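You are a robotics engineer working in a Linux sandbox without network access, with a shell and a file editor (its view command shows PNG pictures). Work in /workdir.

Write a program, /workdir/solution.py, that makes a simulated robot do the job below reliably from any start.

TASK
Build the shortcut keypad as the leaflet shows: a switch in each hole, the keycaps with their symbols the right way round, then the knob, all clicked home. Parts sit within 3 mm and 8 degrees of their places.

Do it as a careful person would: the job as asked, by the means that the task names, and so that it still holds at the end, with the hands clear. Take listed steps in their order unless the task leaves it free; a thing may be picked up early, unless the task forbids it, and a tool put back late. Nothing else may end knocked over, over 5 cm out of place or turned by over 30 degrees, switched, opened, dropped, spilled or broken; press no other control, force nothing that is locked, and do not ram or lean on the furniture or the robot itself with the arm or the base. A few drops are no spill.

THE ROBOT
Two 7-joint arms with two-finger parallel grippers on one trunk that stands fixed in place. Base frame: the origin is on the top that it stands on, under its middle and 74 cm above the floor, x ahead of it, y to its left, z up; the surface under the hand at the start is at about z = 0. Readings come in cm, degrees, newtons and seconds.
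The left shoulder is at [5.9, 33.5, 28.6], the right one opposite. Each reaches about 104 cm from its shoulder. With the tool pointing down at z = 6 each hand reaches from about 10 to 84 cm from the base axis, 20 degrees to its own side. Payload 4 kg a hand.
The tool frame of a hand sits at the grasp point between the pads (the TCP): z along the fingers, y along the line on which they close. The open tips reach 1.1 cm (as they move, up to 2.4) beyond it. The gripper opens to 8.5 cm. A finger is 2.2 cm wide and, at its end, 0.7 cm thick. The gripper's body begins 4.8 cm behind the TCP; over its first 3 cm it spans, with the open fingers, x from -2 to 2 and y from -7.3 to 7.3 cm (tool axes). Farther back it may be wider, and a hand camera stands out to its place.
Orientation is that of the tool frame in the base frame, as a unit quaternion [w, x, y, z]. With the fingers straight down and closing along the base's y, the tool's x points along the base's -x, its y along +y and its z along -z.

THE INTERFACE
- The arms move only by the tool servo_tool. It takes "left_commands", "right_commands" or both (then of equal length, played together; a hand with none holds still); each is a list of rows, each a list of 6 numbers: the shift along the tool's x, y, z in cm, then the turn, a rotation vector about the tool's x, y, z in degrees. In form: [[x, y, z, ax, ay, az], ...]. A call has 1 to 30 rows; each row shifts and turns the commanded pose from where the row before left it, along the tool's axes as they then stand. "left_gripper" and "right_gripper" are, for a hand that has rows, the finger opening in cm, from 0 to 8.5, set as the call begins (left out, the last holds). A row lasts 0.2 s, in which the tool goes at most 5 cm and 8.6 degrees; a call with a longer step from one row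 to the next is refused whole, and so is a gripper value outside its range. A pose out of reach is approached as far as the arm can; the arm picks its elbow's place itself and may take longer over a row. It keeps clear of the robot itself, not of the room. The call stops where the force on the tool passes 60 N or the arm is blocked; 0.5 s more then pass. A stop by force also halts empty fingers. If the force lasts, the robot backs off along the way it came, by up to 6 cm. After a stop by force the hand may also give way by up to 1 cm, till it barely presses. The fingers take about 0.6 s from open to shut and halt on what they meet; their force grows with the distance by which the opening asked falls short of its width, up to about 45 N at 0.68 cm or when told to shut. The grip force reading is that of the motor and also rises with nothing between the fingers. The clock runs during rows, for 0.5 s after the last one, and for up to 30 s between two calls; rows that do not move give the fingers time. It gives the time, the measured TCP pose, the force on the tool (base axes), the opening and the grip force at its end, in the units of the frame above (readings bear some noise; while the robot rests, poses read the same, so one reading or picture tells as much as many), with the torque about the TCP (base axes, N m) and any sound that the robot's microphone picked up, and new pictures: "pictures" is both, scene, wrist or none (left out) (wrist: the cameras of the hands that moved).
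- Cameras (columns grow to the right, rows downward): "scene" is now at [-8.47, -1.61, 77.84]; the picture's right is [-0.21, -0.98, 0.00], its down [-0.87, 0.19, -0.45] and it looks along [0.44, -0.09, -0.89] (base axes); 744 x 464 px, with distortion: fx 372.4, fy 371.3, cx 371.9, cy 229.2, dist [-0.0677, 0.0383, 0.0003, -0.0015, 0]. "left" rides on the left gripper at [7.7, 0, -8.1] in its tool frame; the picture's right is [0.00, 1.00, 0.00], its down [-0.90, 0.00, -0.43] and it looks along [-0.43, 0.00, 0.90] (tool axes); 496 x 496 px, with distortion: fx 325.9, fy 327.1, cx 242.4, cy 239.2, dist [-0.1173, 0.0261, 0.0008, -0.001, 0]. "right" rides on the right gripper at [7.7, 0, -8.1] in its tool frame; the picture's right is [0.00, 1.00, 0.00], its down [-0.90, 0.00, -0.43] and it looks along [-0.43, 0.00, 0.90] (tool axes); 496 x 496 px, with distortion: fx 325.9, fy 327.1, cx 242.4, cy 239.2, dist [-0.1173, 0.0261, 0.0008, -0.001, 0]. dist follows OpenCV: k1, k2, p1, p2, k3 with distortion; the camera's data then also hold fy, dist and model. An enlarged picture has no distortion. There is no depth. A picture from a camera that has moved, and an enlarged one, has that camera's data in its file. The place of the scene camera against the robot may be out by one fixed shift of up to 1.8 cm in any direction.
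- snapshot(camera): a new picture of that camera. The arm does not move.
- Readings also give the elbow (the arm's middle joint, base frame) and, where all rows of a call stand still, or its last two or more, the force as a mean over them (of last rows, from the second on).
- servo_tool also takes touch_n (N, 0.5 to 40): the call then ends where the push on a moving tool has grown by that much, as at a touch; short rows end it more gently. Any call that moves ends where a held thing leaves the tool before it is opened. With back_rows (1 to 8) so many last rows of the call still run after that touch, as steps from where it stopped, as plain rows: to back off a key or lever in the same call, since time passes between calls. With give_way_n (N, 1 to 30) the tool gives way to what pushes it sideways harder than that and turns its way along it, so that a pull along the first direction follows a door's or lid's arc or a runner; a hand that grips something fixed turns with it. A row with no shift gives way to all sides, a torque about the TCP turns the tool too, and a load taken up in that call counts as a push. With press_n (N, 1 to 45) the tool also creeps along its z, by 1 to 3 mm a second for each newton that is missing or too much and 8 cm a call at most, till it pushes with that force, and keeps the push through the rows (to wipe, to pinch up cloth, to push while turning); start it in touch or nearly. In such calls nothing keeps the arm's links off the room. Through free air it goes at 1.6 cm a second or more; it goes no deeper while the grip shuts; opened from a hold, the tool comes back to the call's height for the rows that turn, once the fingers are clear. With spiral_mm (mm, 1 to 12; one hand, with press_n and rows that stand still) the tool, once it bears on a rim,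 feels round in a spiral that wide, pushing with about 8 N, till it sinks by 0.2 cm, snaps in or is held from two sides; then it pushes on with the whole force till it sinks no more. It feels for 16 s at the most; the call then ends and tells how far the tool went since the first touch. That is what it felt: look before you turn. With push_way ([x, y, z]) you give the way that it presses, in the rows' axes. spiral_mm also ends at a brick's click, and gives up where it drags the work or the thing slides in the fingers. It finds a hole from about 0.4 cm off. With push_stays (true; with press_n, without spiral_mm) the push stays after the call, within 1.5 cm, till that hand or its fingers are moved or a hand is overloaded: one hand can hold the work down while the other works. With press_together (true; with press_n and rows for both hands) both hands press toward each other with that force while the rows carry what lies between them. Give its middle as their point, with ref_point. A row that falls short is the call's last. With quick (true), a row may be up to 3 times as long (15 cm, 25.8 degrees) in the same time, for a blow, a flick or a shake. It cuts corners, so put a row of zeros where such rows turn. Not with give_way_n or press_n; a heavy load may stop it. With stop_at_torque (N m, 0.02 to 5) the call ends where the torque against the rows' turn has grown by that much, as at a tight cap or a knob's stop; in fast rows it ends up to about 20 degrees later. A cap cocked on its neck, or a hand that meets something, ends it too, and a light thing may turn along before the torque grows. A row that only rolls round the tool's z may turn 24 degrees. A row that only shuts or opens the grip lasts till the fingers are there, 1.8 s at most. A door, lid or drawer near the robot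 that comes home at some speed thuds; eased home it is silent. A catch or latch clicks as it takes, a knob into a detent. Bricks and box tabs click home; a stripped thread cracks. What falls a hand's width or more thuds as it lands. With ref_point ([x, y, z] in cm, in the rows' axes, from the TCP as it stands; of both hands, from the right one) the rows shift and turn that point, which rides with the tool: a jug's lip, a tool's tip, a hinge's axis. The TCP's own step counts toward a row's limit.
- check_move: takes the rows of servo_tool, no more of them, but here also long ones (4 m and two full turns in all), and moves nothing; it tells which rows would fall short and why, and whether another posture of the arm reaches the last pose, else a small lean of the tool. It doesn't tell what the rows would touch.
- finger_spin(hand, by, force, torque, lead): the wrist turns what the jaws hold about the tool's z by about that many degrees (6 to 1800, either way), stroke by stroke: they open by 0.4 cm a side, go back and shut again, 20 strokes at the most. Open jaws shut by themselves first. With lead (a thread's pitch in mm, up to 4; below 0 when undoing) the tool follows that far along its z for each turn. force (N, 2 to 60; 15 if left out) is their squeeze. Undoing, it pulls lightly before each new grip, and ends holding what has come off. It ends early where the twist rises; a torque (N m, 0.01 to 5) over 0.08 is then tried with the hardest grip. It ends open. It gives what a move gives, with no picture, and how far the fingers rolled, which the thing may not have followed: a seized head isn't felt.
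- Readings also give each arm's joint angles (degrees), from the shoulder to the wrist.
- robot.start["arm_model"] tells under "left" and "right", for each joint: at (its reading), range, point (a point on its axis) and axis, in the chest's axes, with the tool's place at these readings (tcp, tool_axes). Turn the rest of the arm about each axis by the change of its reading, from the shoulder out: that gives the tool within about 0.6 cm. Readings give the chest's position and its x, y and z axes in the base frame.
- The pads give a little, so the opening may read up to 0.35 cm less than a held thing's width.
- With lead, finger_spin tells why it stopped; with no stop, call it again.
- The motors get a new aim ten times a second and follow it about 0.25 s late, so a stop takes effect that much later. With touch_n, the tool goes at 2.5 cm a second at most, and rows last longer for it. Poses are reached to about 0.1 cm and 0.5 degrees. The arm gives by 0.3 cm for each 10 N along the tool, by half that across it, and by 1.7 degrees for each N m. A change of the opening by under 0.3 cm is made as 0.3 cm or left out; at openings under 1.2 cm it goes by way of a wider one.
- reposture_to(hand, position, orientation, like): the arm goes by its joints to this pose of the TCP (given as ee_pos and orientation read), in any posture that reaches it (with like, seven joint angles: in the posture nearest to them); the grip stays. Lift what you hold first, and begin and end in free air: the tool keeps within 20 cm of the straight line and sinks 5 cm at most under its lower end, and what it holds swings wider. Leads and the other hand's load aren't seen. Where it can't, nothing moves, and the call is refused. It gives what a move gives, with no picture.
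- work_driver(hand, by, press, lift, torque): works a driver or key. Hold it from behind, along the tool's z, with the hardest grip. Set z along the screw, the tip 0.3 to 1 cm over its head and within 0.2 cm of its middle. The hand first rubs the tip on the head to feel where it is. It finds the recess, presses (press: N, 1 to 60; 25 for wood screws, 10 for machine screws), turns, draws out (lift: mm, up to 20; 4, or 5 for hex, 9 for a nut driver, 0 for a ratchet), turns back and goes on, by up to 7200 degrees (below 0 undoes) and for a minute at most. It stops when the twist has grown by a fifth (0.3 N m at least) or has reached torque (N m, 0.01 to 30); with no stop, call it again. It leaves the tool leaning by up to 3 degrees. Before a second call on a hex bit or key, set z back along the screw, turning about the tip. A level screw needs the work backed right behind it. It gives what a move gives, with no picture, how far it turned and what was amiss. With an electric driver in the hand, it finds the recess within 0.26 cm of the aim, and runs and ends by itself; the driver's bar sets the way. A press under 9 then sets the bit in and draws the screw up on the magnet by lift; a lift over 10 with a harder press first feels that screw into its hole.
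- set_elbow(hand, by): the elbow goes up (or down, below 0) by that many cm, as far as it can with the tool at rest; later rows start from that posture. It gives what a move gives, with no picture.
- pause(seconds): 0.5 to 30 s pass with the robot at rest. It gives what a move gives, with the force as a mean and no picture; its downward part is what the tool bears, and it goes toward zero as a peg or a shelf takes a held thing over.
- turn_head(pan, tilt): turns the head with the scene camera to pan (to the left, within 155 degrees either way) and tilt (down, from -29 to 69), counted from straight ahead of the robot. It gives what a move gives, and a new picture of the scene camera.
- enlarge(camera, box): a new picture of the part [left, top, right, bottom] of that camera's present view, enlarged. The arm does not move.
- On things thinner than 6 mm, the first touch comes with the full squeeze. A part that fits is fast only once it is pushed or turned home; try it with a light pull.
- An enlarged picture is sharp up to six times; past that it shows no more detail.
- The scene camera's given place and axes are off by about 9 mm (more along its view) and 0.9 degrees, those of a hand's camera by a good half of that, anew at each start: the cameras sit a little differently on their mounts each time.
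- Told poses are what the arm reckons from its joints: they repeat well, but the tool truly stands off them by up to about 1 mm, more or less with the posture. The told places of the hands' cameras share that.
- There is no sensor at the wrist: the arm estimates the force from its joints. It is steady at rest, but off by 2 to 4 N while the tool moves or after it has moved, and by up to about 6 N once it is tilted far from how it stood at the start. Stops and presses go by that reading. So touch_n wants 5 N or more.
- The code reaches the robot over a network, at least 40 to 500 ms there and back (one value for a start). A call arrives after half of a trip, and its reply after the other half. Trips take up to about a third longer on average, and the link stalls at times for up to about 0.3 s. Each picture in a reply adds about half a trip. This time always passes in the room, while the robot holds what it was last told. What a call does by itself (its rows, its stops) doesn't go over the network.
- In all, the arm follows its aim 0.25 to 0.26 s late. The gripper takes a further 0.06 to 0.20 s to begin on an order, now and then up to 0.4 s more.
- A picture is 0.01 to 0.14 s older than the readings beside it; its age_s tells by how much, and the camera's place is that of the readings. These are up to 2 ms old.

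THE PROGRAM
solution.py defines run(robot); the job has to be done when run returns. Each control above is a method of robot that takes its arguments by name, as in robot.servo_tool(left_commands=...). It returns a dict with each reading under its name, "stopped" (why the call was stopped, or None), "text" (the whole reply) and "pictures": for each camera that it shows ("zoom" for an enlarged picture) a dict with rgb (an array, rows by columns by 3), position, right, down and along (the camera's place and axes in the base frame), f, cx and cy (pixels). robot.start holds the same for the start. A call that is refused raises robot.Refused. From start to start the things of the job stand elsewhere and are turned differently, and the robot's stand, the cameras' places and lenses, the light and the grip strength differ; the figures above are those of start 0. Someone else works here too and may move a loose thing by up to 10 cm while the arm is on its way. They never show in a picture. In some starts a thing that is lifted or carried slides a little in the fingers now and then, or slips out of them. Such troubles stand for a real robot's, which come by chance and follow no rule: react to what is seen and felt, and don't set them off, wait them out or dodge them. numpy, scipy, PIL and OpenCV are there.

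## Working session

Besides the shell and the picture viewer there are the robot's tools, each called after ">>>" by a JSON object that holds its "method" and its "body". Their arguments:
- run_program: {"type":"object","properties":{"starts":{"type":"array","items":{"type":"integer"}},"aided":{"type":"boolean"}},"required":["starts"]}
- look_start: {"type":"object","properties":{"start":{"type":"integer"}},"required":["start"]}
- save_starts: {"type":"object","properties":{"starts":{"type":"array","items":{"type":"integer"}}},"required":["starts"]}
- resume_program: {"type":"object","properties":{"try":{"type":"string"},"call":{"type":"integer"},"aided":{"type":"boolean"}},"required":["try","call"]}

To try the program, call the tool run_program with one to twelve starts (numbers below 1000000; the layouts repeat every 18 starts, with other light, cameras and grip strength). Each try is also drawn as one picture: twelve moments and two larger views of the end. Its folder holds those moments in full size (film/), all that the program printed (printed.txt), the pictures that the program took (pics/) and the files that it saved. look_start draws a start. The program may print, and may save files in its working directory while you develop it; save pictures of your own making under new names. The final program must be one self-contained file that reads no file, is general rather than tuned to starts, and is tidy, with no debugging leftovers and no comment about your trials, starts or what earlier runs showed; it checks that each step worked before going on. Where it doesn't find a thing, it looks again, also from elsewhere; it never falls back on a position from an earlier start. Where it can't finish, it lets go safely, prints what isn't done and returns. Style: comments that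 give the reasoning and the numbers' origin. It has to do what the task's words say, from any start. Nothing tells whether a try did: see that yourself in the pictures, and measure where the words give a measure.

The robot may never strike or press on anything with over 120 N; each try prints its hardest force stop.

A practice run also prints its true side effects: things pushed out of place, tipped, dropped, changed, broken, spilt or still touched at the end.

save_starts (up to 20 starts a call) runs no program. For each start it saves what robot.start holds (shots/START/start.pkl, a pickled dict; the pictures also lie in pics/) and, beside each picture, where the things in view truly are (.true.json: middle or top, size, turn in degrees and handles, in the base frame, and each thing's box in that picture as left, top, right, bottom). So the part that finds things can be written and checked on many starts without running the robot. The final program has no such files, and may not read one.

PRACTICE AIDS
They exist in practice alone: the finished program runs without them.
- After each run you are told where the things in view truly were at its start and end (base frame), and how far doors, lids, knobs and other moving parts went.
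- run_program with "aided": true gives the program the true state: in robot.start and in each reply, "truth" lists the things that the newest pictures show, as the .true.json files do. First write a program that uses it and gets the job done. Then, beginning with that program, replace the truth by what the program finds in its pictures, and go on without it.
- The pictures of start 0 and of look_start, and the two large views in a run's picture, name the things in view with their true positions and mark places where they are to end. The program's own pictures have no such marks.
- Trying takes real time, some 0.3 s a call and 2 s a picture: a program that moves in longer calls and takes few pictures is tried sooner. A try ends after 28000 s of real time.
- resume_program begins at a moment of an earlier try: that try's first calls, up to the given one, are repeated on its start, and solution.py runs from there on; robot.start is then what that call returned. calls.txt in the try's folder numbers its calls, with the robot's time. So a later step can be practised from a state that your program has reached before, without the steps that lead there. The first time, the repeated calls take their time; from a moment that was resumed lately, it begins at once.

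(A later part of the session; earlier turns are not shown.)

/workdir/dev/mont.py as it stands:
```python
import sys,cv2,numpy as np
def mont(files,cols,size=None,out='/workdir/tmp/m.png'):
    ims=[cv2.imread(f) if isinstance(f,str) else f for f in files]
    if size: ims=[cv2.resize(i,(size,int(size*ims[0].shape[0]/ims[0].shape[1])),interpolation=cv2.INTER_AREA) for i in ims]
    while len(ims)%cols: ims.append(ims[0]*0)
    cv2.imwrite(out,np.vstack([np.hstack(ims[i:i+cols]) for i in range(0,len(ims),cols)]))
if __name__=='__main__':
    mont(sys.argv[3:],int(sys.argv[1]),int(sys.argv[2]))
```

```bash
cd /workdir && cat src/60_build.py src/90_run.py dev/build.py dev/ed.py
```

```text
# --------------------------------------------------------------------------------- building

@dataclass(eq=False)
class Plan:
    """One carry: home to the keypad, or to a free spot from where the part can be gripped better."""
    arm: Arm
    part: Part
    grip: np.ndarray        # the tool's pose as it grips
    release: np.ndarray     # and as it lets go
    home: bool
    cost: float

    @property
    def opening(self):
        return self.part.kind.width + 1.0

    @property
    def lookout(self):
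        """From 6 cm over the grip, the part is in the middle of the picture and clear of the tips."""
        tipped = tilt_of(self.part.pose) > 10
        return raised(grip_pose(self.part, yaw_of(self.grip), 0) if tipped else self.grip, 6)


def grip_pose(part, yaw, tilt):
    """With a tilt, the tips' low corner goes down to the part's foot, 0.5 cm short of its middle."""
    height = part.kind.grip if tilt == 0 else 0.12 + 1.1 * abs(np.sin(np.radians(tilt)))
    tips = frame((*part.middle[:2], lowest(part.kind.shape, part.pose) + height), yaw)
    return tips @ tool_pose((-np.clip(tilt / 36, -0.55, 0.55), 0, 0), 0, tilt) @ frame((0, 0, -fingertip(0)))


def grips(part, tilts):
    """Grips with the pads flat on two sides, each with the tool's tilt for setting the part down.

    A part that has tipped over is swung back by up to 90 degrees. At a tilt of -40 the camera
    is still 1.5 cm over the bench.
    """
    yaw, lean = yaw_of(part.pose), tilt_of(part.pose)
    if lean > 10:
        other = min(lean, 90) - 40
        return [(grip_pose(part, yaw, other), -40), (grip_pose(part, yaw + 180, -40), other)]
    turns = range(0, 360, 90 if part.kind.symmetry <= 4 else 30)
    return [(grip_pose(part, yaw + turn, tilt), tilt) for turn in turns for tilt in tilts]


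def set_down_pose(kind, held, spot, yaw, tilt):
    """The tool's pose, at that yaw and tilt, with which the held part rests on the spot."""
    tool = tool_pose((0, 0, 0), yaw, tilt)
    middle = apply(tool @ held, (0, 0, kind.height / 2))
    return shifted(tool, (*(spot - middle[:2]), -lowest(kind.shape, tool @ held)))


class Builder(Workplace):
    """Takes the parts to the keypad one by one."""

    def __init__(self, robot):
        super().__init__(robot)
        self.vacated = []       # where parts have lain, the bench is known to be flat and free
        self.carried = None     # the kind of part in the working hand, and its pose in the tool frame

    # Planning

    def awkwardness(self, arm, pose, part):
        """A cost for having the open hand at that pose; infinite if it would touch something."""
        gap = part.kind.width + 1.0
        cost = arm.strain(pose) + arm.strain(raised(pose, 6)) / 2
        if cost == np.inf:
            return cost
        headroom = self.headroom(arm, [pose, raised(pose, 6)], gap)
        points = apply(pose, hand_points(gap))
        points = points[points[:, 2] < 4.5]
        near = [other for other in self.loose if other is not part and apart(other.pose, pose) < 14]
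        room = room_between(points, [(KEYPAD_BLOCK, self.keypad)]
                            + [(other.kind.shape, other.pose) for other in near if other.kind])
        # An unknown thing may be no more than a mark on the mat.
        doubt = room_between(points, [(UNKNOWN_THING, other.pose) for other in near if not other.kind])
        if headroom < 0 or room < -0.1:
            return np.inf
        return cost + 40 * max(3 - headroom, 0) + 400 * max(0.5 - room, 0) + 150 * (doubt < 0)

    def plans_home(self, arm, part, place):
        """Between the keys there is room only for fingers that close across the rows."""
        kind = part.kind
        for grip, _ in grips(part, [0]) if tilt_of(part.pose) < 10 else []:
            cost = self.awkwardness(arm, grip, part)
            for turn in (0, 180) if cost < np.inf else ():
                tips = (*place, kind.seat + kind.grip + fingertip(0))
                release = self.keypad @ tool_pose(tips, turn)
                askew = wrap(yaw_of(part.pose) - yaw_of(grip) + turn, 360 / kind.symmetry)
                if abs(askew) < 1 and self.headroom(arm, [release], kind.width + 1.0) > 0:
                    swing = abs(arm.station(release)[3] - arm.station(grip)[3])
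                    yield Plan(arm, part, grip, release, True, cost + arm.strain(release) + swing / 2)

    def plans_aside(self, arm, part, place):
        """For a part that lies too far, too near, hemmed in or tipped over."""
        spots = sorted(self.free_spots(part), key=lambda spot: np.linalg.norm(spot - self.keypad[:2, 3]))
        spots = spots[:4] + [part.middle[:2]]
        onward = {}
        for grip, tilt in grips(part, (0, 12, -12, 24, -24, 36, -36)):
            cost = self.awkwardness(arm, grip, part) + 4 * abs(tilt)
            if cost == np.inf:
                continue
            for (index, spot), turn in itertools.product(enumerate(spots), range(0, 360, 90)):
                held = inverse(grip) @ part.pose
                release = set_down_pose(part.kind, held, spot, yaw_of(self.keypad) + turn, tilt)
                after = Part(part.kind, release @ held, part.score)
                key = index, round(yaw_of(after.pose) - yaw_of(self.keypad)) % (360 // part.kind.symmetry)
                if key not in onward:
                    onward[key] = self.cost_from(after, part, place)
                swing = abs(arm.station(release)[3] - arm.station(grip)[3])
                yield Plan(arm, part, grip, release, False,
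                           cost + onward[key] + self.awkwardness(arm, release, part) + swing / 2)

    def cost_from(self, after, part, place):
        """What it would cost to take the part home once it lay like that."""
        if tilt_of(after.pose) > 25:
            return 0.0
        upright = Part(part.kind, frame((*after.middle[:2], 0), yaw_of(after.pose)), part.score)
        known, self.loose = self.loose, [other for other in self.loose if other is not part]
        costs = [plan.cost for arm in self.arms for plan in self.plans_home(arm, upright, place)]
        self.loose = known
        return min(costs, default=np.inf)

    def free_spots(self, part=None):
        others = [other for other in self.loose if other is not part]
        return [spot for spot in self.vacated
                if all(np.linalg.norm(spot - other.middle[:2]) > 3.4 for other in others)
                and room_between([(*spot, 0.5)], [(KEYPAD_BLOCK, self.keypad)]) > 2]

    def choose(self, arms, parts, place):
        """The cheapest plan that the robot can follow from where it stands, or None."""
        def cost(plan):
            way = plan.arm.station(plan.lookout) - plan.arm.here()
            return (plan.cost + np.linalg.norm(way[:3]) + abs(way[3]) / 4
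                    + 100 * (plan.arm is not self.working) + 1000 * max(SURE - plan.part.score, 0))

        for planner in (self.plans_home, self.plans_aside):
            plans = [plan for arm in arms for part in parts for plan in planner(arm, part, place)]
            for plan in sorted((plan for plan in plans if plan.cost < np.inf), key=cost)[:16]:
                arm, gap = plan.arm, plan.opening
                lifted, over = (arm.station(raised(pose, CARRY)) for pose in (plan.grip, plan.release))
                carry = next(self.routes(arm, lifted, over, gap), None)
                if carry is not None and self.way_to(arm, plan.lookout, gap, [
                        lifted, arm.station(plan.grip), lifted, *carry, arm.station(plan.release)]):
                    note("plan", arm.name, plan.part.kind.name, plan.part.pose, "grip", plan.grip, "to", plan.release, "home" if plan.home else "aside", round(plan.cost))  #dbg
                    return plan
        return None

    # Carrying

    def approach(self, kind, place):
        """Chooses a part, looks at it from close by, and plans again by what is seen there."""
        if all(part.kind is not kind for part in self.loose):
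            self.search(kind)
        plan = self.choose(self.arms, [part for part in self.loose if part.kind is kind], place)
        if plan is None:
            self.loose = [part for part in self.loose if part.kind is not kind]
            raise Trouble(f"there is no way to grip the {kind.name} and take it home")
        arm, expected = plan.arm, plan.part
        self.go(arm, plan.lookout, plan.opening)
        self.loose.remove(expected)
        found = self.take_stock(arm.view(), expected.middle, 11, tipped=False)
        parts = [part for part in found if part.kind is kind and apart(part.pose, expected.pose) < 2.5]
        if not parts or parts[0].score < SURE:
            found = self.take_stock(arm.view(), expected.middle, 11, tipped=True)
            parts = [part for part in found if part.kind is kind and apart(part.pose, expected.pose) < 2.5]
        note("  seen", [(p.kind.name[:3], p.middle[:2].round(1).tolist(), round(p.score, 2)) for p in found if p.kind], [p.dbg for p in parts])  #dbg
        plan = self.choose([arm], parts, place)
        if plan is None:
            raise Trouble(f"the {kind.name} does not lie as expected")
        return plan

    def go(self, arm, pose, gap=None):
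        if not self.travel(arm, pose, gap):
            raise Trouble(f"the {arm.name} arm finds no way")

    def pick(self, plan):
        """Feels the bench beside the part, to grip at the right height to 0.05 cm."""
        arm, part = plan.arm, plan.part
        self.go(arm, raised(plan.grip, CARRY), plan.opening)
        arm.settle(plan.grip, 0.15)
        clearance = lowest(finger_shape(plan.opening), plan.grip)
        bench = plan.grip[2, 3] - clearance
        touched = arm.sink(7, briskly=arm.pose[2, 3] - bench - 0.6, slowly=1.2)[0]
        note("  bench", touched, round(float(arm.pose[2, 3] - bench), 2))  #dbg
        if arm.pose[2, 3] - bench > 0.3:
            raise Trouble("the fingers met something on the way down")
        bench = arm.pose[2, 3]
        arm.shift((0, 0, clearance))
        if abs(bench + clearance - arm.pose[2, 3]) > 0.06:
            arm.shift((0, 0, 0.55 * (bench + clearance - arm.pose[2, 3])))
        self.squeeze(arm, part.kind)
        note("  gripped", round(float(arm.pose[2, 3] - bench), 2), arm.pose, arm.gap, arm.reading("grip_force"), arm.reading("force"))  #dbg
        if not -0.12 < arm.gap - part.kind.width < 0.25:
            raise Trouble(f"the fingers did not get the {part.kind.name}")
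        held = inverse(raised(arm.pose, plan.grip[2, 3] - clearance - bench)) @ part.pose
        self.carried = part.kind, held
        self.loose.remove(part)
        self.vacated.append(part.middle[:2])
        arm.move_near(raised(arm.pose, CARRY))

    @staticmethod
    def squeeze(arm, kind):
        """About 25 N: the fingers slow down before they meet the part, and cannot shoot it away."""
        arm.set_gap(kind.width - 0.33)

    def measure_held(self, arm):
        """Where the part truly is in the fingers; it may have slid since it was gripped."""
        kind, held = self.carried
        if arm.gap < kind.width - 0.22:
            raise Trouble(f"the {kind.name} has slipped out")
        view = arm.camera.close_up(arm.guide, arm.held_in_guide, 2.6, [arm.fingers])

        def fitted_from(x, z, pitch, spread):
            start = arm.pose @ frame((x, 0, z + 2), pitch=pitch) @ frame((0, 0, -2)) @ held
            pose, support = fit_edges(view, kind.shape, start, spread, (20, 10, 5, 2.5))
            return (support + likeness(view, kind.shape, pose)) / 2, pose

        score, pose = fitted_from(0, 0, 0, (0.3, 0.3, 0.1, 1, 1, 1))
        note("  held", (inverse(arm.pose) @ pose)[:3, 3].round(3), angles_of(frame(pitch=180) @ inverse(arm.pose) @ pose).round(1), "moved", (inverse(arm.pose) @ pose - held)[:3, 3].round(2), round(score, 2), arm.gap)  #dbg
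        if score < 0.55:
            tries = itertools.product((-0.4, 0, 0.4), (0, 0.35, 0.7), (-15, 0, 15))
            score, pose = max((fitted_from(*start, (0.3, 0.3, 0.3, 8, 8, 8)) for start in tries),
                              key=lambda entry: entry[0])
            note("  held, wide", (inverse(arm.pose) @ pose)[:3, 3].round(3), angles_of(frame(pitch=180) @ inverse(arm.pose) @ pose).round(1), round(score, 2))  #dbg
        if score < 0.5:
            raise Trouble(f"the {kind.name} is not to be made out in the fingers")
        self.carried = kind, inverse(arm.pose) @ pose
        return self.carried[1]

    def set_down(self, arm, release):
        """Lowers the part till it or a fingertip touches the bench, and lets go."""
        kind, held = self.carried
        self.go(arm, raised(release, CARRY))
        arm.sink(7, briskly=CARRY - 1.0, slowly=1.6)
        self.loose.append(Part(kind, arm.pose @ held, LIKELY))
        self.let_go(arm)
        self.take_stock(arm.view(), self.loose[-1].middle, 6, tipped=True)

    def let_go(self, arm):
        """Opens by only 0.3 cm a side, as a key may be next to the fingers, and goes up."""
        arm.set_gap(min(max(arm.gap, 1.4) + 0.65, 8.5))
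        self.carried = None
        arm.move_near(raised(arm.pose, 6))

    # Joining

    def line_up(self, arm, place):
        """Measures part and keypad from one posture; gives the tool's pose with the part home."""
        for _ in range(3):
            kind, held = self.carried[0], self.measure_held(arm)
            if self.refit_keypad(arm) is None:
                raise KeypadMoved()
            on_keypad = inverse(self.keypad) @ arm.pose @ held
            # The fingers close across the rows, and the part is squared up with the keypad.
            yaw = yaw_of(on_keypad) - wrap(yaw_of(inverse(self.keypad) @ arm.pose), 180)
            yaw -= wrap(yaw, 360 / kind.symmetry)
            home = self.keypad @ frame((*place, kind.seat), yaw) @ inverse(held)
            tips = (inverse(held) @ frame((0, 0, fingertip(0))))[:3, 3]
            if (not kind.grip_range[0] < tips[2] < kind.grip_range[1] or tilt_of(home) < 173
                    or np.abs(tips[:2]).max() > 0.45):
                raise Trouble(f"the {kind.name} sits badly in the fingers")
            if apart(home, arm.pose) < 1.5 and abs(turn_between(home, arm.pose)[2]) < 15:
                return home
            self.go(arm, raised(home, CARRY - PLATE_HEIGHT - kind.seat))
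        raise Trouble("the keypad does not stay in its place")

    def insert(self, arm, place):
        kind = self.carried[0]
        lead_in = kind.meets - kind.seat
        for attempt in range(4):
            home = self.line_up(arm, place)
            arm.move_near(raised(home, arm.pose[2, 3] - home[2, 3]))
            if arm.sink(10, briskly=arm.pose[2, 3] - home[2, 3] - lead_in - 0.25)[0]:
                raise Trouble(f"something is in the way of the {kind.name}")
            arm.settle(home, 0.04)
            note("  hover", (inverse(home) @ arm.pose)[:3, 3].round(2), turn_between(home, arm.pose).round(1))  #dbg
            clicked = arm.sink(7, slowly=lead_in + 0.8)[1]
            note("  touch", (inverse(home) @ arm.pose)[:3, 3].round(2), turn_between(home, arm.pose).round(1), arm.reading("force"))  #dbg
            # A part that has entered meets its catch 0.12 cm short of home; a rim is higher.
            if not clicked and arm.pose[2, 3] - home[2, 3] > (0.12 + lead_in) / 2:
                clicked = arm.sink(12, slowly=1.0)[1]
                note("  touch 2", (inverse(home) @ arm.pose)[:3, 3].round(2), clicked)  #dbg
            if clicked or arm.pose[2, 3] - home[2, 3] < (0.12 + lead_in) / 2:
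                break
            arm.move_near(raised(arm.pose, 1.2))
        else:
            raise Trouble(f"the {kind.name} does not go in")
        for force in (20, 30, 40):
            clicked = clicked or arm.sink(force, slowly=2.4)[1]
        note("  pressed", clicked, (inverse(home) @ arm.pose)[:3, 3].round(2), arm.reading("force"), arm.gap)  #dbg
        self.let_go(arm)
        return clicked

    def is_home(self, view, kind, place):
        """Whether the view shows that part at its place, the right way round."""
        others = [step for step in self.fitted if step != (kind, place)]
        view = copy.copy(view)
        view.blockers = view.blockers + [(keypad_shape(others), self.keypad)]
        part = refine(view, Part(kind, self.keypad @ frame((*place, kind.seat)), 1.0))
        on_keypad = inverse(self.keypad) @ part.pose
        note("  home?", kind.name, (on_keypad[:3, 3] - (*place, kind.seat)).round(2), round(yaw_of(on_keypad), 1), part.dbg)  #dbg
        return (part.score > 0.8 and np.linalg.norm(on_keypad[:2, 3] - place) < 0.25
                and abs(wrap(yaw_of(on_keypad), 360 / kind.symmetry)) < 8)

    def fit(self, kind, place):
        """Carries one part; gives whether that has done the step."""
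        plan = self.approach(kind, place)
        arm = plan.arm
        self.pick(plan)
        if not plan.home:
            self.set_down(arm, plan.release)
            return False
        self.go(arm, raised(plan.release, CARRY - PLATE_HEIGHT - kind.seat))
        clicked = self.insert(arm, place)
        view = self.refit_keypad(arm)
        seen = view is not None and self.is_home(view, kind, place)
        return seen or clicked

    def recover(self):
        """Empties the working hand, and looks at what lies under it."""
        arm = self.working
        if arm is None:
            return
        if self.carried is not None and arm.gap > 0.9:
            arm.move_near(raised(arm.pose, max(CARRY + 2.6 - arm.pose[2, 3], 0)))
            kind, held = self.carried
            spots = sorted(self.free_spots(), key=lambda spot: np.linalg.norm(spot - arm.pose[:2, 3]))
            for spot, turn in itertools.product(spots, (0, 90, -90, 180)):
                release = set_down_pose(kind, held, spot, yaw_of(arm.pose) + turn, angles_of(arm.pose)[1] - 180)
                if (self.awkwardness(arm, release, Part(kind, None, 0)) < np.inf
                        and self.way_to(arm, raised(release, CARRY), 3.0, [arm.station(release)])):
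                    return self.set_down(arm, release)
        self.let_go(arm)
        self.take_stock(arm.view(), arm.pose[:3, 3], 12, tipped=True)

    def build(self):
        self.prepare()
        for kind, place in STEPS:
            note("=== step", len(self.fitted), kind.name)  #dbg
            for _ in range(8):
                try:
                    if self.fit(kind, place):
                        break
                except Trouble as trouble:
                    note("TROUBLE", repr(trouble))  #dbg
                    self.recover()
                    if isinstance(trouble, KeypadMoved):
                        self.seek_keypad()
            else:
                raise Trouble(f"the {kind.name} could not be fitted")
            self.fitted.append((kind, place))


def run(robot):
    builder = Builder(robot)
    try:
        builder.build()
        builder.park()
    except (Trouble, Stuck) as trouble:
        print(trouble, len(builder.fitted))
import glob,sys
src=''.join(open(f).read() for f in sorted(glob.glob('/workdir/src/[0-9]*.py')))
if 'final' in sys.argv:
    src=''.join(l for l in src.splitlines(True) if not l.rstrip().endswith('#dbg'))
else:
    src+='''

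import time as _time, traceback as _tb
_LOG=open('log.txt','w'); _T0=_time.time()
def note(*a,level=1):
    if level<3: print('%5.0f'%(_time.time()-_T0)+('~' if level>1 else ' '),*['(%.2f %.2f %.2f | %.1f %.1f %.1f)'%(*x[:3,3],*angles_of(x)) if getattr(x,'shape',None)==(4,4) else x for x in a],file=_LOG,flush=True)
_run=run
def run(robot):
    np.set_printoptions(suppress=True,linewidth=200)
    try: _run(robot)
    except BaseException:
        note('CRASH',_tb.format_exc()); print('CRASH')
    note('END cpu',_time.process_time())
'''
open('/workdir/solution.py','w').write(src.rstrip('\n')+'\n')
compile(src,'s','exec')
def sub(p,old,new,n=1):
    s=open(p).read(); assert s.count(old)>=1,(p,old); open(p,'w').write(s.replace(old,new) if n==0 else s.replace(old,new,n))
def between(p,a,b,new):
    s=open(p).read(); i=s.index(a); j=s.index(b,i) if b else len(s); open(p,'w').write(s[:i]+new+s[j:])
```

```bash
cd /workdir && ls; ls runs 2>/dev/null | tail -30; cat dev/lib.py dev/held_set.py dev/callof.py tmp/exp_head.py; cat dev/t7.py
```

```text
dev
pics
runs
shots
solution.py
src
start0
tmp
002_start0
003_start0
003_start1
003_start2
003_start3
003_start4
003_start5
003_start6
003_start7
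003_start8
004_start0
005_start0
006_start0
007_start0
008_start0
009_start0
009_start1
010_start0
010_start1
011_start0
012_start0
013_start2
014_start0
014_start1
014_start2
014_start3
015_start1
import glob,pickle,json,time,sys,os
LEVEL=1
def note(*a,level=1):
    if level<=LEVEL: print(*[(x[:3,3].round(2),angles_of(x).round(1)) if getattr(x,'shape',None)==(4,4) else x for x in a])
for f in sorted(glob.glob('/workdir/src/[1-8]*.py')): exec(compile(open(f).read(),f,'exec'))
sys.path.insert(0,'/workdir/dev')
from mont import mont
def lens(c=None):
    m=np.eye(4)
    if c is not None: m[:3,3]=c[:3]; m[:3,:3]=Rotation.from_rotvec(c[3:6],degrees=True).as_matrix()
    c=Camera(None,'x'); c.mount=m; return c
def loadpic(path):
    p=json.load(open(path+'.json')); p['rgb']=cv2.imread(path+'.png')[:,:,::-1]; return p
def tool_of(r,h):
    q=r[h+'_orientation']; T=frame(r[h+'_ee_pos']); T[:3,:3]=Rotation.from_quat([*q[1:],q[0]]).as_matrix(); return T
def overlay(view,bodies,scale=1,im=None,col=(255,0,255)):
    if im is None: im=cv2.resize(np.clip(view.image,0,255).astype(np.uint8)[:,:,::-1],None,fx=scale,fy=scale,interpolation=cv2.INTER_CUBIC)
    for shape,pose in bodies:
        P=apply(pose,edge_points(shape,max(2*view.pixel_size(pose[:3,3]),.03))[0]); w,_,_,d=cast([(shape,pose)],view.eye,P)
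        for u in view.project(P[d>0.998]): cv2.circle(im,tuple(np.round(((u+.5)*scale-.5)*16).astype(int)),6,col,-1,cv2.LINE_AA,4)
    return im
def truth(st):
    T={}
    for c in ['scene','left','right']:
        for t in json.load(open(f'/workdir/shots/{st%18}/pics/000_{c}.true.json'))['things']: T[(t['name'],tuple(t['centre']))]=t
    return list(T.values())
import re
def cams(run):
    C={}
    for l in open(run+'/log.txt'):
        m=re.search(r'calibrate (\w+) \d+ \[(.*?)\] rms px \S+ \[(.*?)\] (\S+)',l)
        if m:
            c=Camera(None,m[1]); c.mount=nudge(np.array(m[2].split(),float)); c.tint=np.array(m[3].split(),float); c.zero=float(m[4]); C[m[1]]=c
        m=re.search(r'  keypad \((.*?)\|(.*?)\)',l)
        if m and 'K' not in C or m and 'scene' not in C: C['K']=frame(np.array(m[1].split(),float),float(m[2].split()[0]))
    return C
exec(open('dev/lib.py').read())
def held_set(run):
    C=cams(run); st=int(run.split('start')[1]); s=pickle.load(open(f'shots/{st%18}/start.pkl','rb'))
    pics=[f[:-5] for f in sorted(glob.glob(run+'/pics/*_zoom.json'),key=lambda f:int(os.path.basename(f).split('_')[0])) if json.load(open(f))['position'][2]<50]
    out=[]; kind=None; hand=None; i=0
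    for l in open(run+'/log.txt'):
        if '=== step' in l: kind=next(k for k in KINDS if k.name==' '.join(l.split()[4:]))
        m=re.search(r' plan (\w+) ',l)
        if m: hand=m[1]
        m=re.search(r'gripped \S+ \((.*?)\|(.*?)\)',l)
        m=re.search(r'held \[(.*?)\] \[(.*?)\] moved \[(.*?)\] (\S+) (\S+)',l)
        if m:
            p,a,d=[np.array(m[k].split(),float) for k in (1,2,3)]
            yaw=a[0] if kind is KNOB else round(a[0]/90)*90
            held=frame(p-d)@frame(pitch=180)@frame(yaw=yaw); i+=1
            pic=loadpic(pics[i-1]); v=View(pic,C[hand])
            plain=loadpic(sorted(glob.glob(run+f'/pics/*_{hand}.png'))[0][:-4])
            tool=v.told@inverse(View(s['pictures'][hand],lens()).told)@tool_of(s,hand)
            v.blockers=[(finger_shape(float(m[5])),tool)]
            out.append(dict(run=run,i=i,kind=kind,view=v,tool=tool,held=held,gap=float(m[5]),score=float(m[4]),path=pics[i-1],hand=hand))
    return out
if __name__=='__main__':
    S=[e for r in sys.argv[1:] for e in held_set(r)]
    bad=[e for e in S if e['score']<0.56 or e['kind'] is KNOB]
    seen=set(); ims=[]
    for e in bad:
        key=(e['run'],e['kind'].name,e['hand'])
        if key in seen: continue
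        seen.add(key)
        e['view'].image=e['view'].image*1.5
        im=overlay(e['view'],[(e['kind'].shape,e['tool']@e['held'])]+e['view'].blockers)
        h,w=im.shape[:2]; im=im[int(h*.25):int(h*.85),int(w*.2):int(w*.8)]
        f=f'tmp/h{len(ims)}.png'; cv2.imwrite(f,im); ims.append(f); print(key,e['i'],e['score'],w)
    os.system('python dev/mont.py 4 400 '+' '.join(ims))
exec(open('dev/held_set.py').read().split("if __name__")[0])
run=sys.argv[1]; S=held_set(run)
pics=sorted([f for f in glob.glob(run+'/pics/*.json') if '/000_' not in f and 'true' not in f],key=lambda f:int(os.path.basename(f).split('_')[0]))
calls=[l.split() for l in open(run+'/calls.txt') if l.split()[0].isdigit()]
pc=[int(c[0]) for c in calls if c[-1] in('snapshot','enlarge','turn_head')]
for e in S:
    if e['kind'].name.startswith(sys.argv[2]):
        n=pc[pics.index(e['path']+'.json')]; print(e['kind'].name,e['hand'],n,[(c[0],c[1],c[-1][:5]) for c in calls if n<=int(c[0])<n+9])
import numpy as np, json
from scipy.spatial.transform import Rotation
LOG=open('log.txt','w')
def P(*a): print(*a,file=LOG,flush=True)
class H:
    def __init__(s,robot,name): s.robot=robot; s.n=name; s.r=dict(robot.start); s.R0=s.R()
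    def g(s,k): return s.r[s.n+'_'+k]
    def R(s): return Rotation.from_quat(np.roll(s.g('orientation'),-1)).as_matrix()
    def p(s): return np.array(s.g('ee_pos'))
    def servo(s,rows,gap=None,**o):
        o[s.n+'_commands']=rows
        if gap is not None: o[s.n+'_gripper']=gap
        r=s.robot.servo_tool(**o); s.r.update(r); return r
    def to(s,p,tol=0.03,n=5):
        for _ in range(n):
            d=np.array(p)-s.p()
            if np.abs(d).max()<tol: break
            k=int(np.linalg.norm(d)/4)+1
            s.servo([[*(s.R().T@d/k).tolist(),*(Rotation.from_matrix(s.R().T@s.R0).as_rotvec(degrees=True)/k).tolist()]]*k+[[0]*6])
    def sink(s,depth,f,step=.1):
        k=int(np.ceil(depth/step)); return s.servo([[*(s.R().T@np.array([0,0,-depth/k])).tolist(),0,0,0]]*k,touch_n=f)
    def show(s,tag): P(tag,s.g('ee_pos'),'gap',s.g('finger_gap'),s.g('grip_force'),s.g('force'),s.r.get('heard'),str(s.r.get('stopped'))[:90])
    def zoom(s): s.robot.enlarge(camera=s.n,box=[180,230,300,350])
exec(open('dev/held_set.py').read().split("if __name__")[0])
np.set_printoptions(suppress=True,precision=3,linewidth=200)
S=[e for r in sys.argv[1:] for e in held_set(r)]
for e in S:
    v,k,T=e['view'],e['kind'],e['tool']; e['held'][1,3]=0
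    e['p']=slide_onto_edges(v,k.shape,T@e['held'],.6)
    v.blockers=[(finger_shape(e['gap']),T@frame((0,(inverse(T)@e['p'])[1,3],0)))]
def stats(E,shape):
    o=[]
    for e in E:
        p,s=fit_edges(e['view'],shape(e['kind']),e['p'],(.3,.3,.3,5,10,5),(8,5,2.5)); T=e['tool']
        o.append([(inverse(T)@p-e['held'])[2,3],turn_between(T,p@inverse(e['held']))[1],s])
    return np.mean(o,0),np.std(o,0)
caps=[e for e in S if e['kind'] in CAPS]; sw=[e for e in S if e['kind'] is SWITCH]
for h,w in ((1.245,.75),(1.27,.75),(1.22,.75),(1.245,.755)):
    print('cap',h,w,*stats(caps,lambda k:[Solid(k.shape[0].colour,(square(.9),0),(square(.9),.4),(square(w),h))]+[s.moved((0,0,h-1.245)) for s in k.shape[1:-1]]))
def switch(a=.724,b=.594,h=1.163,c=.354,f=.78):
    return [Solid(0.24,(square(0.63),0),(square(0.7),0.08),(square(0.7),0.5)),prism(0.24,square(f),0.5,0.59),Solid(WHITE,(square(a),0.59),(square(a),0.88),(square(b),h)),printed_on(STEM_RED,square(c),h),prism(STEM_RED,oblong(0.204,0.069),h,1.534),prism(STEM_RED,oblong(0.069,0.204),h,1.534)]
for kw in ({},dict(h=1.14),dict(b=.59,c=.35),dict(a=.72,b=.59,c=.35,h=1.15)):
    print('switch',kw,*stats(sw,lambda k:switch(**kw)))
print('knob',*stats([e for e in S if e['kind'] is KNOB],lambda k:k.shape))
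```

```bash
cd /workdir && cat runs/015_start1/log.txt | cut -c1-400; ls runs/015_start1; tail -5 runs/015_start1/calls.txt | cut -c1-300; cat solution.py | tail -40; grep -h "touch\|hover" runs/014_start1/log.txt | head -50
```

```text
start [39.02, -3.43, 5.29] gap 1.81 19.5 [0.2, -0.9, 2.4] None None
offset (0.1, 0) [0.1  0.02 0.  ]
  touch [ 0.1  -0.06 -0.21] [-0.3, -0.9, 2.3]
  spiral [ 0.04  0.01 -0.55] [-0.8, -1.1, 2.8] 2.8 t: 386.2 left_ee_pos: [44.97, 43.03, 38.0] left_orientation: [0.002, 1.0, -0.003, 0.001] left_force: [2.4, 0.7, -1.9] left_mean force: [2.43, 0.77, -1.88] left_wrist_torque: [-0.1, 0.27, 0.05] left_finger_gap: 3.04 left_grip_force: 0.0 left_joint angles: [-17.
offset (-0.14, 0) [-0.14 -0.03 -0.05]
  touch [-0.18  0.05 -0.51] [-1.5, -0.3, 1.7]
offset (0, 0.15) [-0.02  0.12 -0.01]
  touch [ 0.    0.19 -0.5 ] [-1.9, -0.9, 1.1]
offset (-0.2, 0.1) [-0.14  0.11 -0.11]
  touch [-0.15  0.15 -0.51] [-1.8, 0.1, 2.1]
offset (0.2, -0.2) [ 0.16 -0.16  0.  ]
  touch [ 0.18 -0.11 -0.5 ] [-0.8, -0.1, 1.3]
offset (0, 0) [ 0.05  0.   -0.02]
  touch [-0.02  0.09 -0.49] [-0.9, 0.0, 0.6]
top [0.   0.09 0.62] [-0.4, -0.3, 1.9] None
press 20 [0.03 0.13 0.62] [-0.6, -0.4, 2.3] None 0.0 t: 424.8 left_ee_pos: [44.97, 43.03, 38.0] left_orientation: [0.002, 1.0, -0.003, 0.001] left_force: [2.5, 0.6, -2.1] left_wrist_torque: [-0.08, 0.29, 0.05] left_finger_gap: 3.04 left_grip_force: 0.0 
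press 30 [0.05 0.08 0.62] [-0.9, 0.1, 3.4] None 0.0 t: 428.6 left_ee_pos: [44.97, 43.03, 38.0] left_orientation: [0.002, 1.0, -0.003, 0.001] left_force: [2.0, 0.7, -1.8] left_wrist_torque: [-0.15, 0.22, 0.03] left_finger_gap: 3.04 left_grip_force: 0.1 
press 40 [0.09 0.11 0.61] [0.1, -0.1, 4.8] None 0.0 t: 433.3 left_ee_pos: [44.96, 43.03, 38.0] left_orientation: [0.002, 1.0, -0.003, 0.001] left_force: [1.7, 0.5, -1.2] left_wrist_torque: [-0.09, 0.14, 0.03] left_finger_gap: 3.04 left_grip_force: 0.0 
calls.txt
film
film.png
log.txt
pics
printed.txt
solution.py
351 424.8 s servo_tool
352 428.6 s servo_tool
353 433.3 s servo_tool
354 434.4 s servo_tool
355 434.5 s enlarge
import numpy as np, json
from scipy.spatial.transform import Rotation
LOG=open('log.txt','w')
def P(*a): print(*a,file=LOG,flush=True)
class H:
    def __init__(s,robot,name): s.robot=robot; s.n=name; s.r=dict(robot.start); s.R0=s.R()
    def g(s,k): return s.r[s.n+'_'+k]
    def R(s): return Rotation.from_quat(np.roll(s.g('orientation'),-1)).as_matrix()
    def p(s): return np.array(s.g('ee_pos'))
    def servo(s,rows,gap=None,**o):
        o[s.n+'_commands']=rows
        if gap is not None: o[s.n+'_gripper']=gap
        r=s.robot.servo_tool(**o); s.r.update(r); return r
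    def to(s,p,tol=0.03,n=5):
        for _ in range(n):
            d=np.array(p)-s.p()
            if np.abs(d).max()<tol: break
            k=int(np.linalg.norm(d)/4)+1
            s.servo([[*(s.R().T@d/k).tolist(),*(Rotation.from_matrix(s.R().T@s.R0).as_rotvec(degrees=True)/k).tolist()]]*k+[[0]*6])
    def sink(s,depth,f,step=.1):
        k=int(np.ceil(depth/step)); return s.servo([[*(s.R().T@np.array([0,0,-depth/k])).tolist(),0,0,0]]*k,touch_n=f)
    def show(s,tag): P(tag,s.g('ee_pos'),'gap',s.g('finger_gap'),s.g('grip_force'),s.g('force'),s.r.get('heard'),str(s.r.get('stopped'))[:90])
    def zoom(s): s.robot.enlarge(camera=s.n,box=[180,230,300,350])
def run(robot):
    h=H(robot,'right'); p0=h.p(); h.show('start'); h.zoom()
    for off in [(.1,0),(-.14,0),(0,.15),(-.2,.1),(.2,-.2),(0,0)]:
        h.to(p0+[*off,0],tol=.05,n=3); P('offset',off,(h.p()-p0).round(2))
        h.sink(1.4,7); P('  touch',(h.p()-p0).round(2),h.g('force'))
        if h.p()[2]-p0[2]>-.35:
            t=h.r['t']; r=h.servo([[0]*6]*3,press_n=8,spiral_mm=4); P('  spiral',(h.p()-p0).round(2),h.g('force'),round(r['t']-t,1),r['text'][:260].replace('\n',' '))
        h.zoom()
        if off!=(0,0): h.to(h.p()+[0,0,.7],n=1)
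    h.servo([[0]*6]*3,2.45); h.to(h.p()+[0,0,2.2],n=1); h.servo([[0]*6]*3,0.0); h.zoom()
    r=h.sink(1.6,7); P('top',(h.p()-p0).round(2),h.g('force'),r.get('heard'))
    for f in (20,30,40):
        r=h.sink(2.4,f); P('press',f,(h.p()-p0).round(2),h.g('force'),r.get('heard'),h.g('finger_gap'),r['text'][:200].replace('\n',' '))
    h.to(h.p()+[0,0,4],n=1); h.zoom()
  131    hover [-0.02  0.03 -0.79] [0.1 0.1 0.4]
  135    touch [-0.05  0.01 -0.07] [0.1 0.1 0.4] [0.2, 0.2, 2.4]
  162    hover [ 0.04  0.03 -0.82] [-0.  -0.2 -0.1]
  165    touch [-0.04 -0.02 -0.09] [-0.  -0.2 -0.1] [0.4, 1.2, 2.6]
  191    hover [-0.    0.04 -0.73] [-0.5 -0.3 -0.2]
  194    touch [-0.02 -0.02 -0.09] [-0.5 -0.3 -0.2] [-0.1, -0.3, 1.9]
  218    hover [ 0.02  0.   -0.76] [-0.1  0.3 -0.1]
  222    touch [-0.03 -0.01 -0.09] [-0.1  0.3 -0.2] [-0.8, 0.0, 2.0]
  250    hover [ 0.06  0.   -0.74] [ 0.2 -0.2  0.3]
  253    touch [ 0.03 -0.01 -0.35] [ 0.2 -0.2  0.3] [-0.1, -0.5, 1.8]
  256    touch 2 [-0.03 -0.01 -0.05] False
  279    hover [ 0.02  0.   -0.75] [-0.   0.2 -0.1]
  283    touch [-0.05 -0.02 -0.07] [-0.   0.2 -0.1] [-0.8, -0.6, 3.1]
  305    hover [-0.03 -0.   -0.7 ] [ 0.2 -0.  -0. ]
  308    touch [-0.02 -0.02 -0.09] [ 0.2 -0.  -0. ] [-0.3, -1.0, 2.2]
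  330    hover [-0.02  0.02 -0.76] [-0.2  0.2 -0.2]
  333    touch [-0.    0.01 -0.1 ] [-0.3 -0.1 -0.2] [-0.6, 0.3, 2.4]
  361    hover [-0.02  0.02 -0.67] [-0.3 -0.4 -0.1]
  365    touch [-0.04  0.01 -0.06] [-0.3 -0.4 -0.1] [3.4, 2.4, 1.9]
  396    hover [ 0.07  0.01 -0.59] [-0.1  0.1  0.4]
  400    touch [ 0.05 -0.   -0.14] [-0.1  0.1  0.4] [-0.5, -0.9, 2.8]
```

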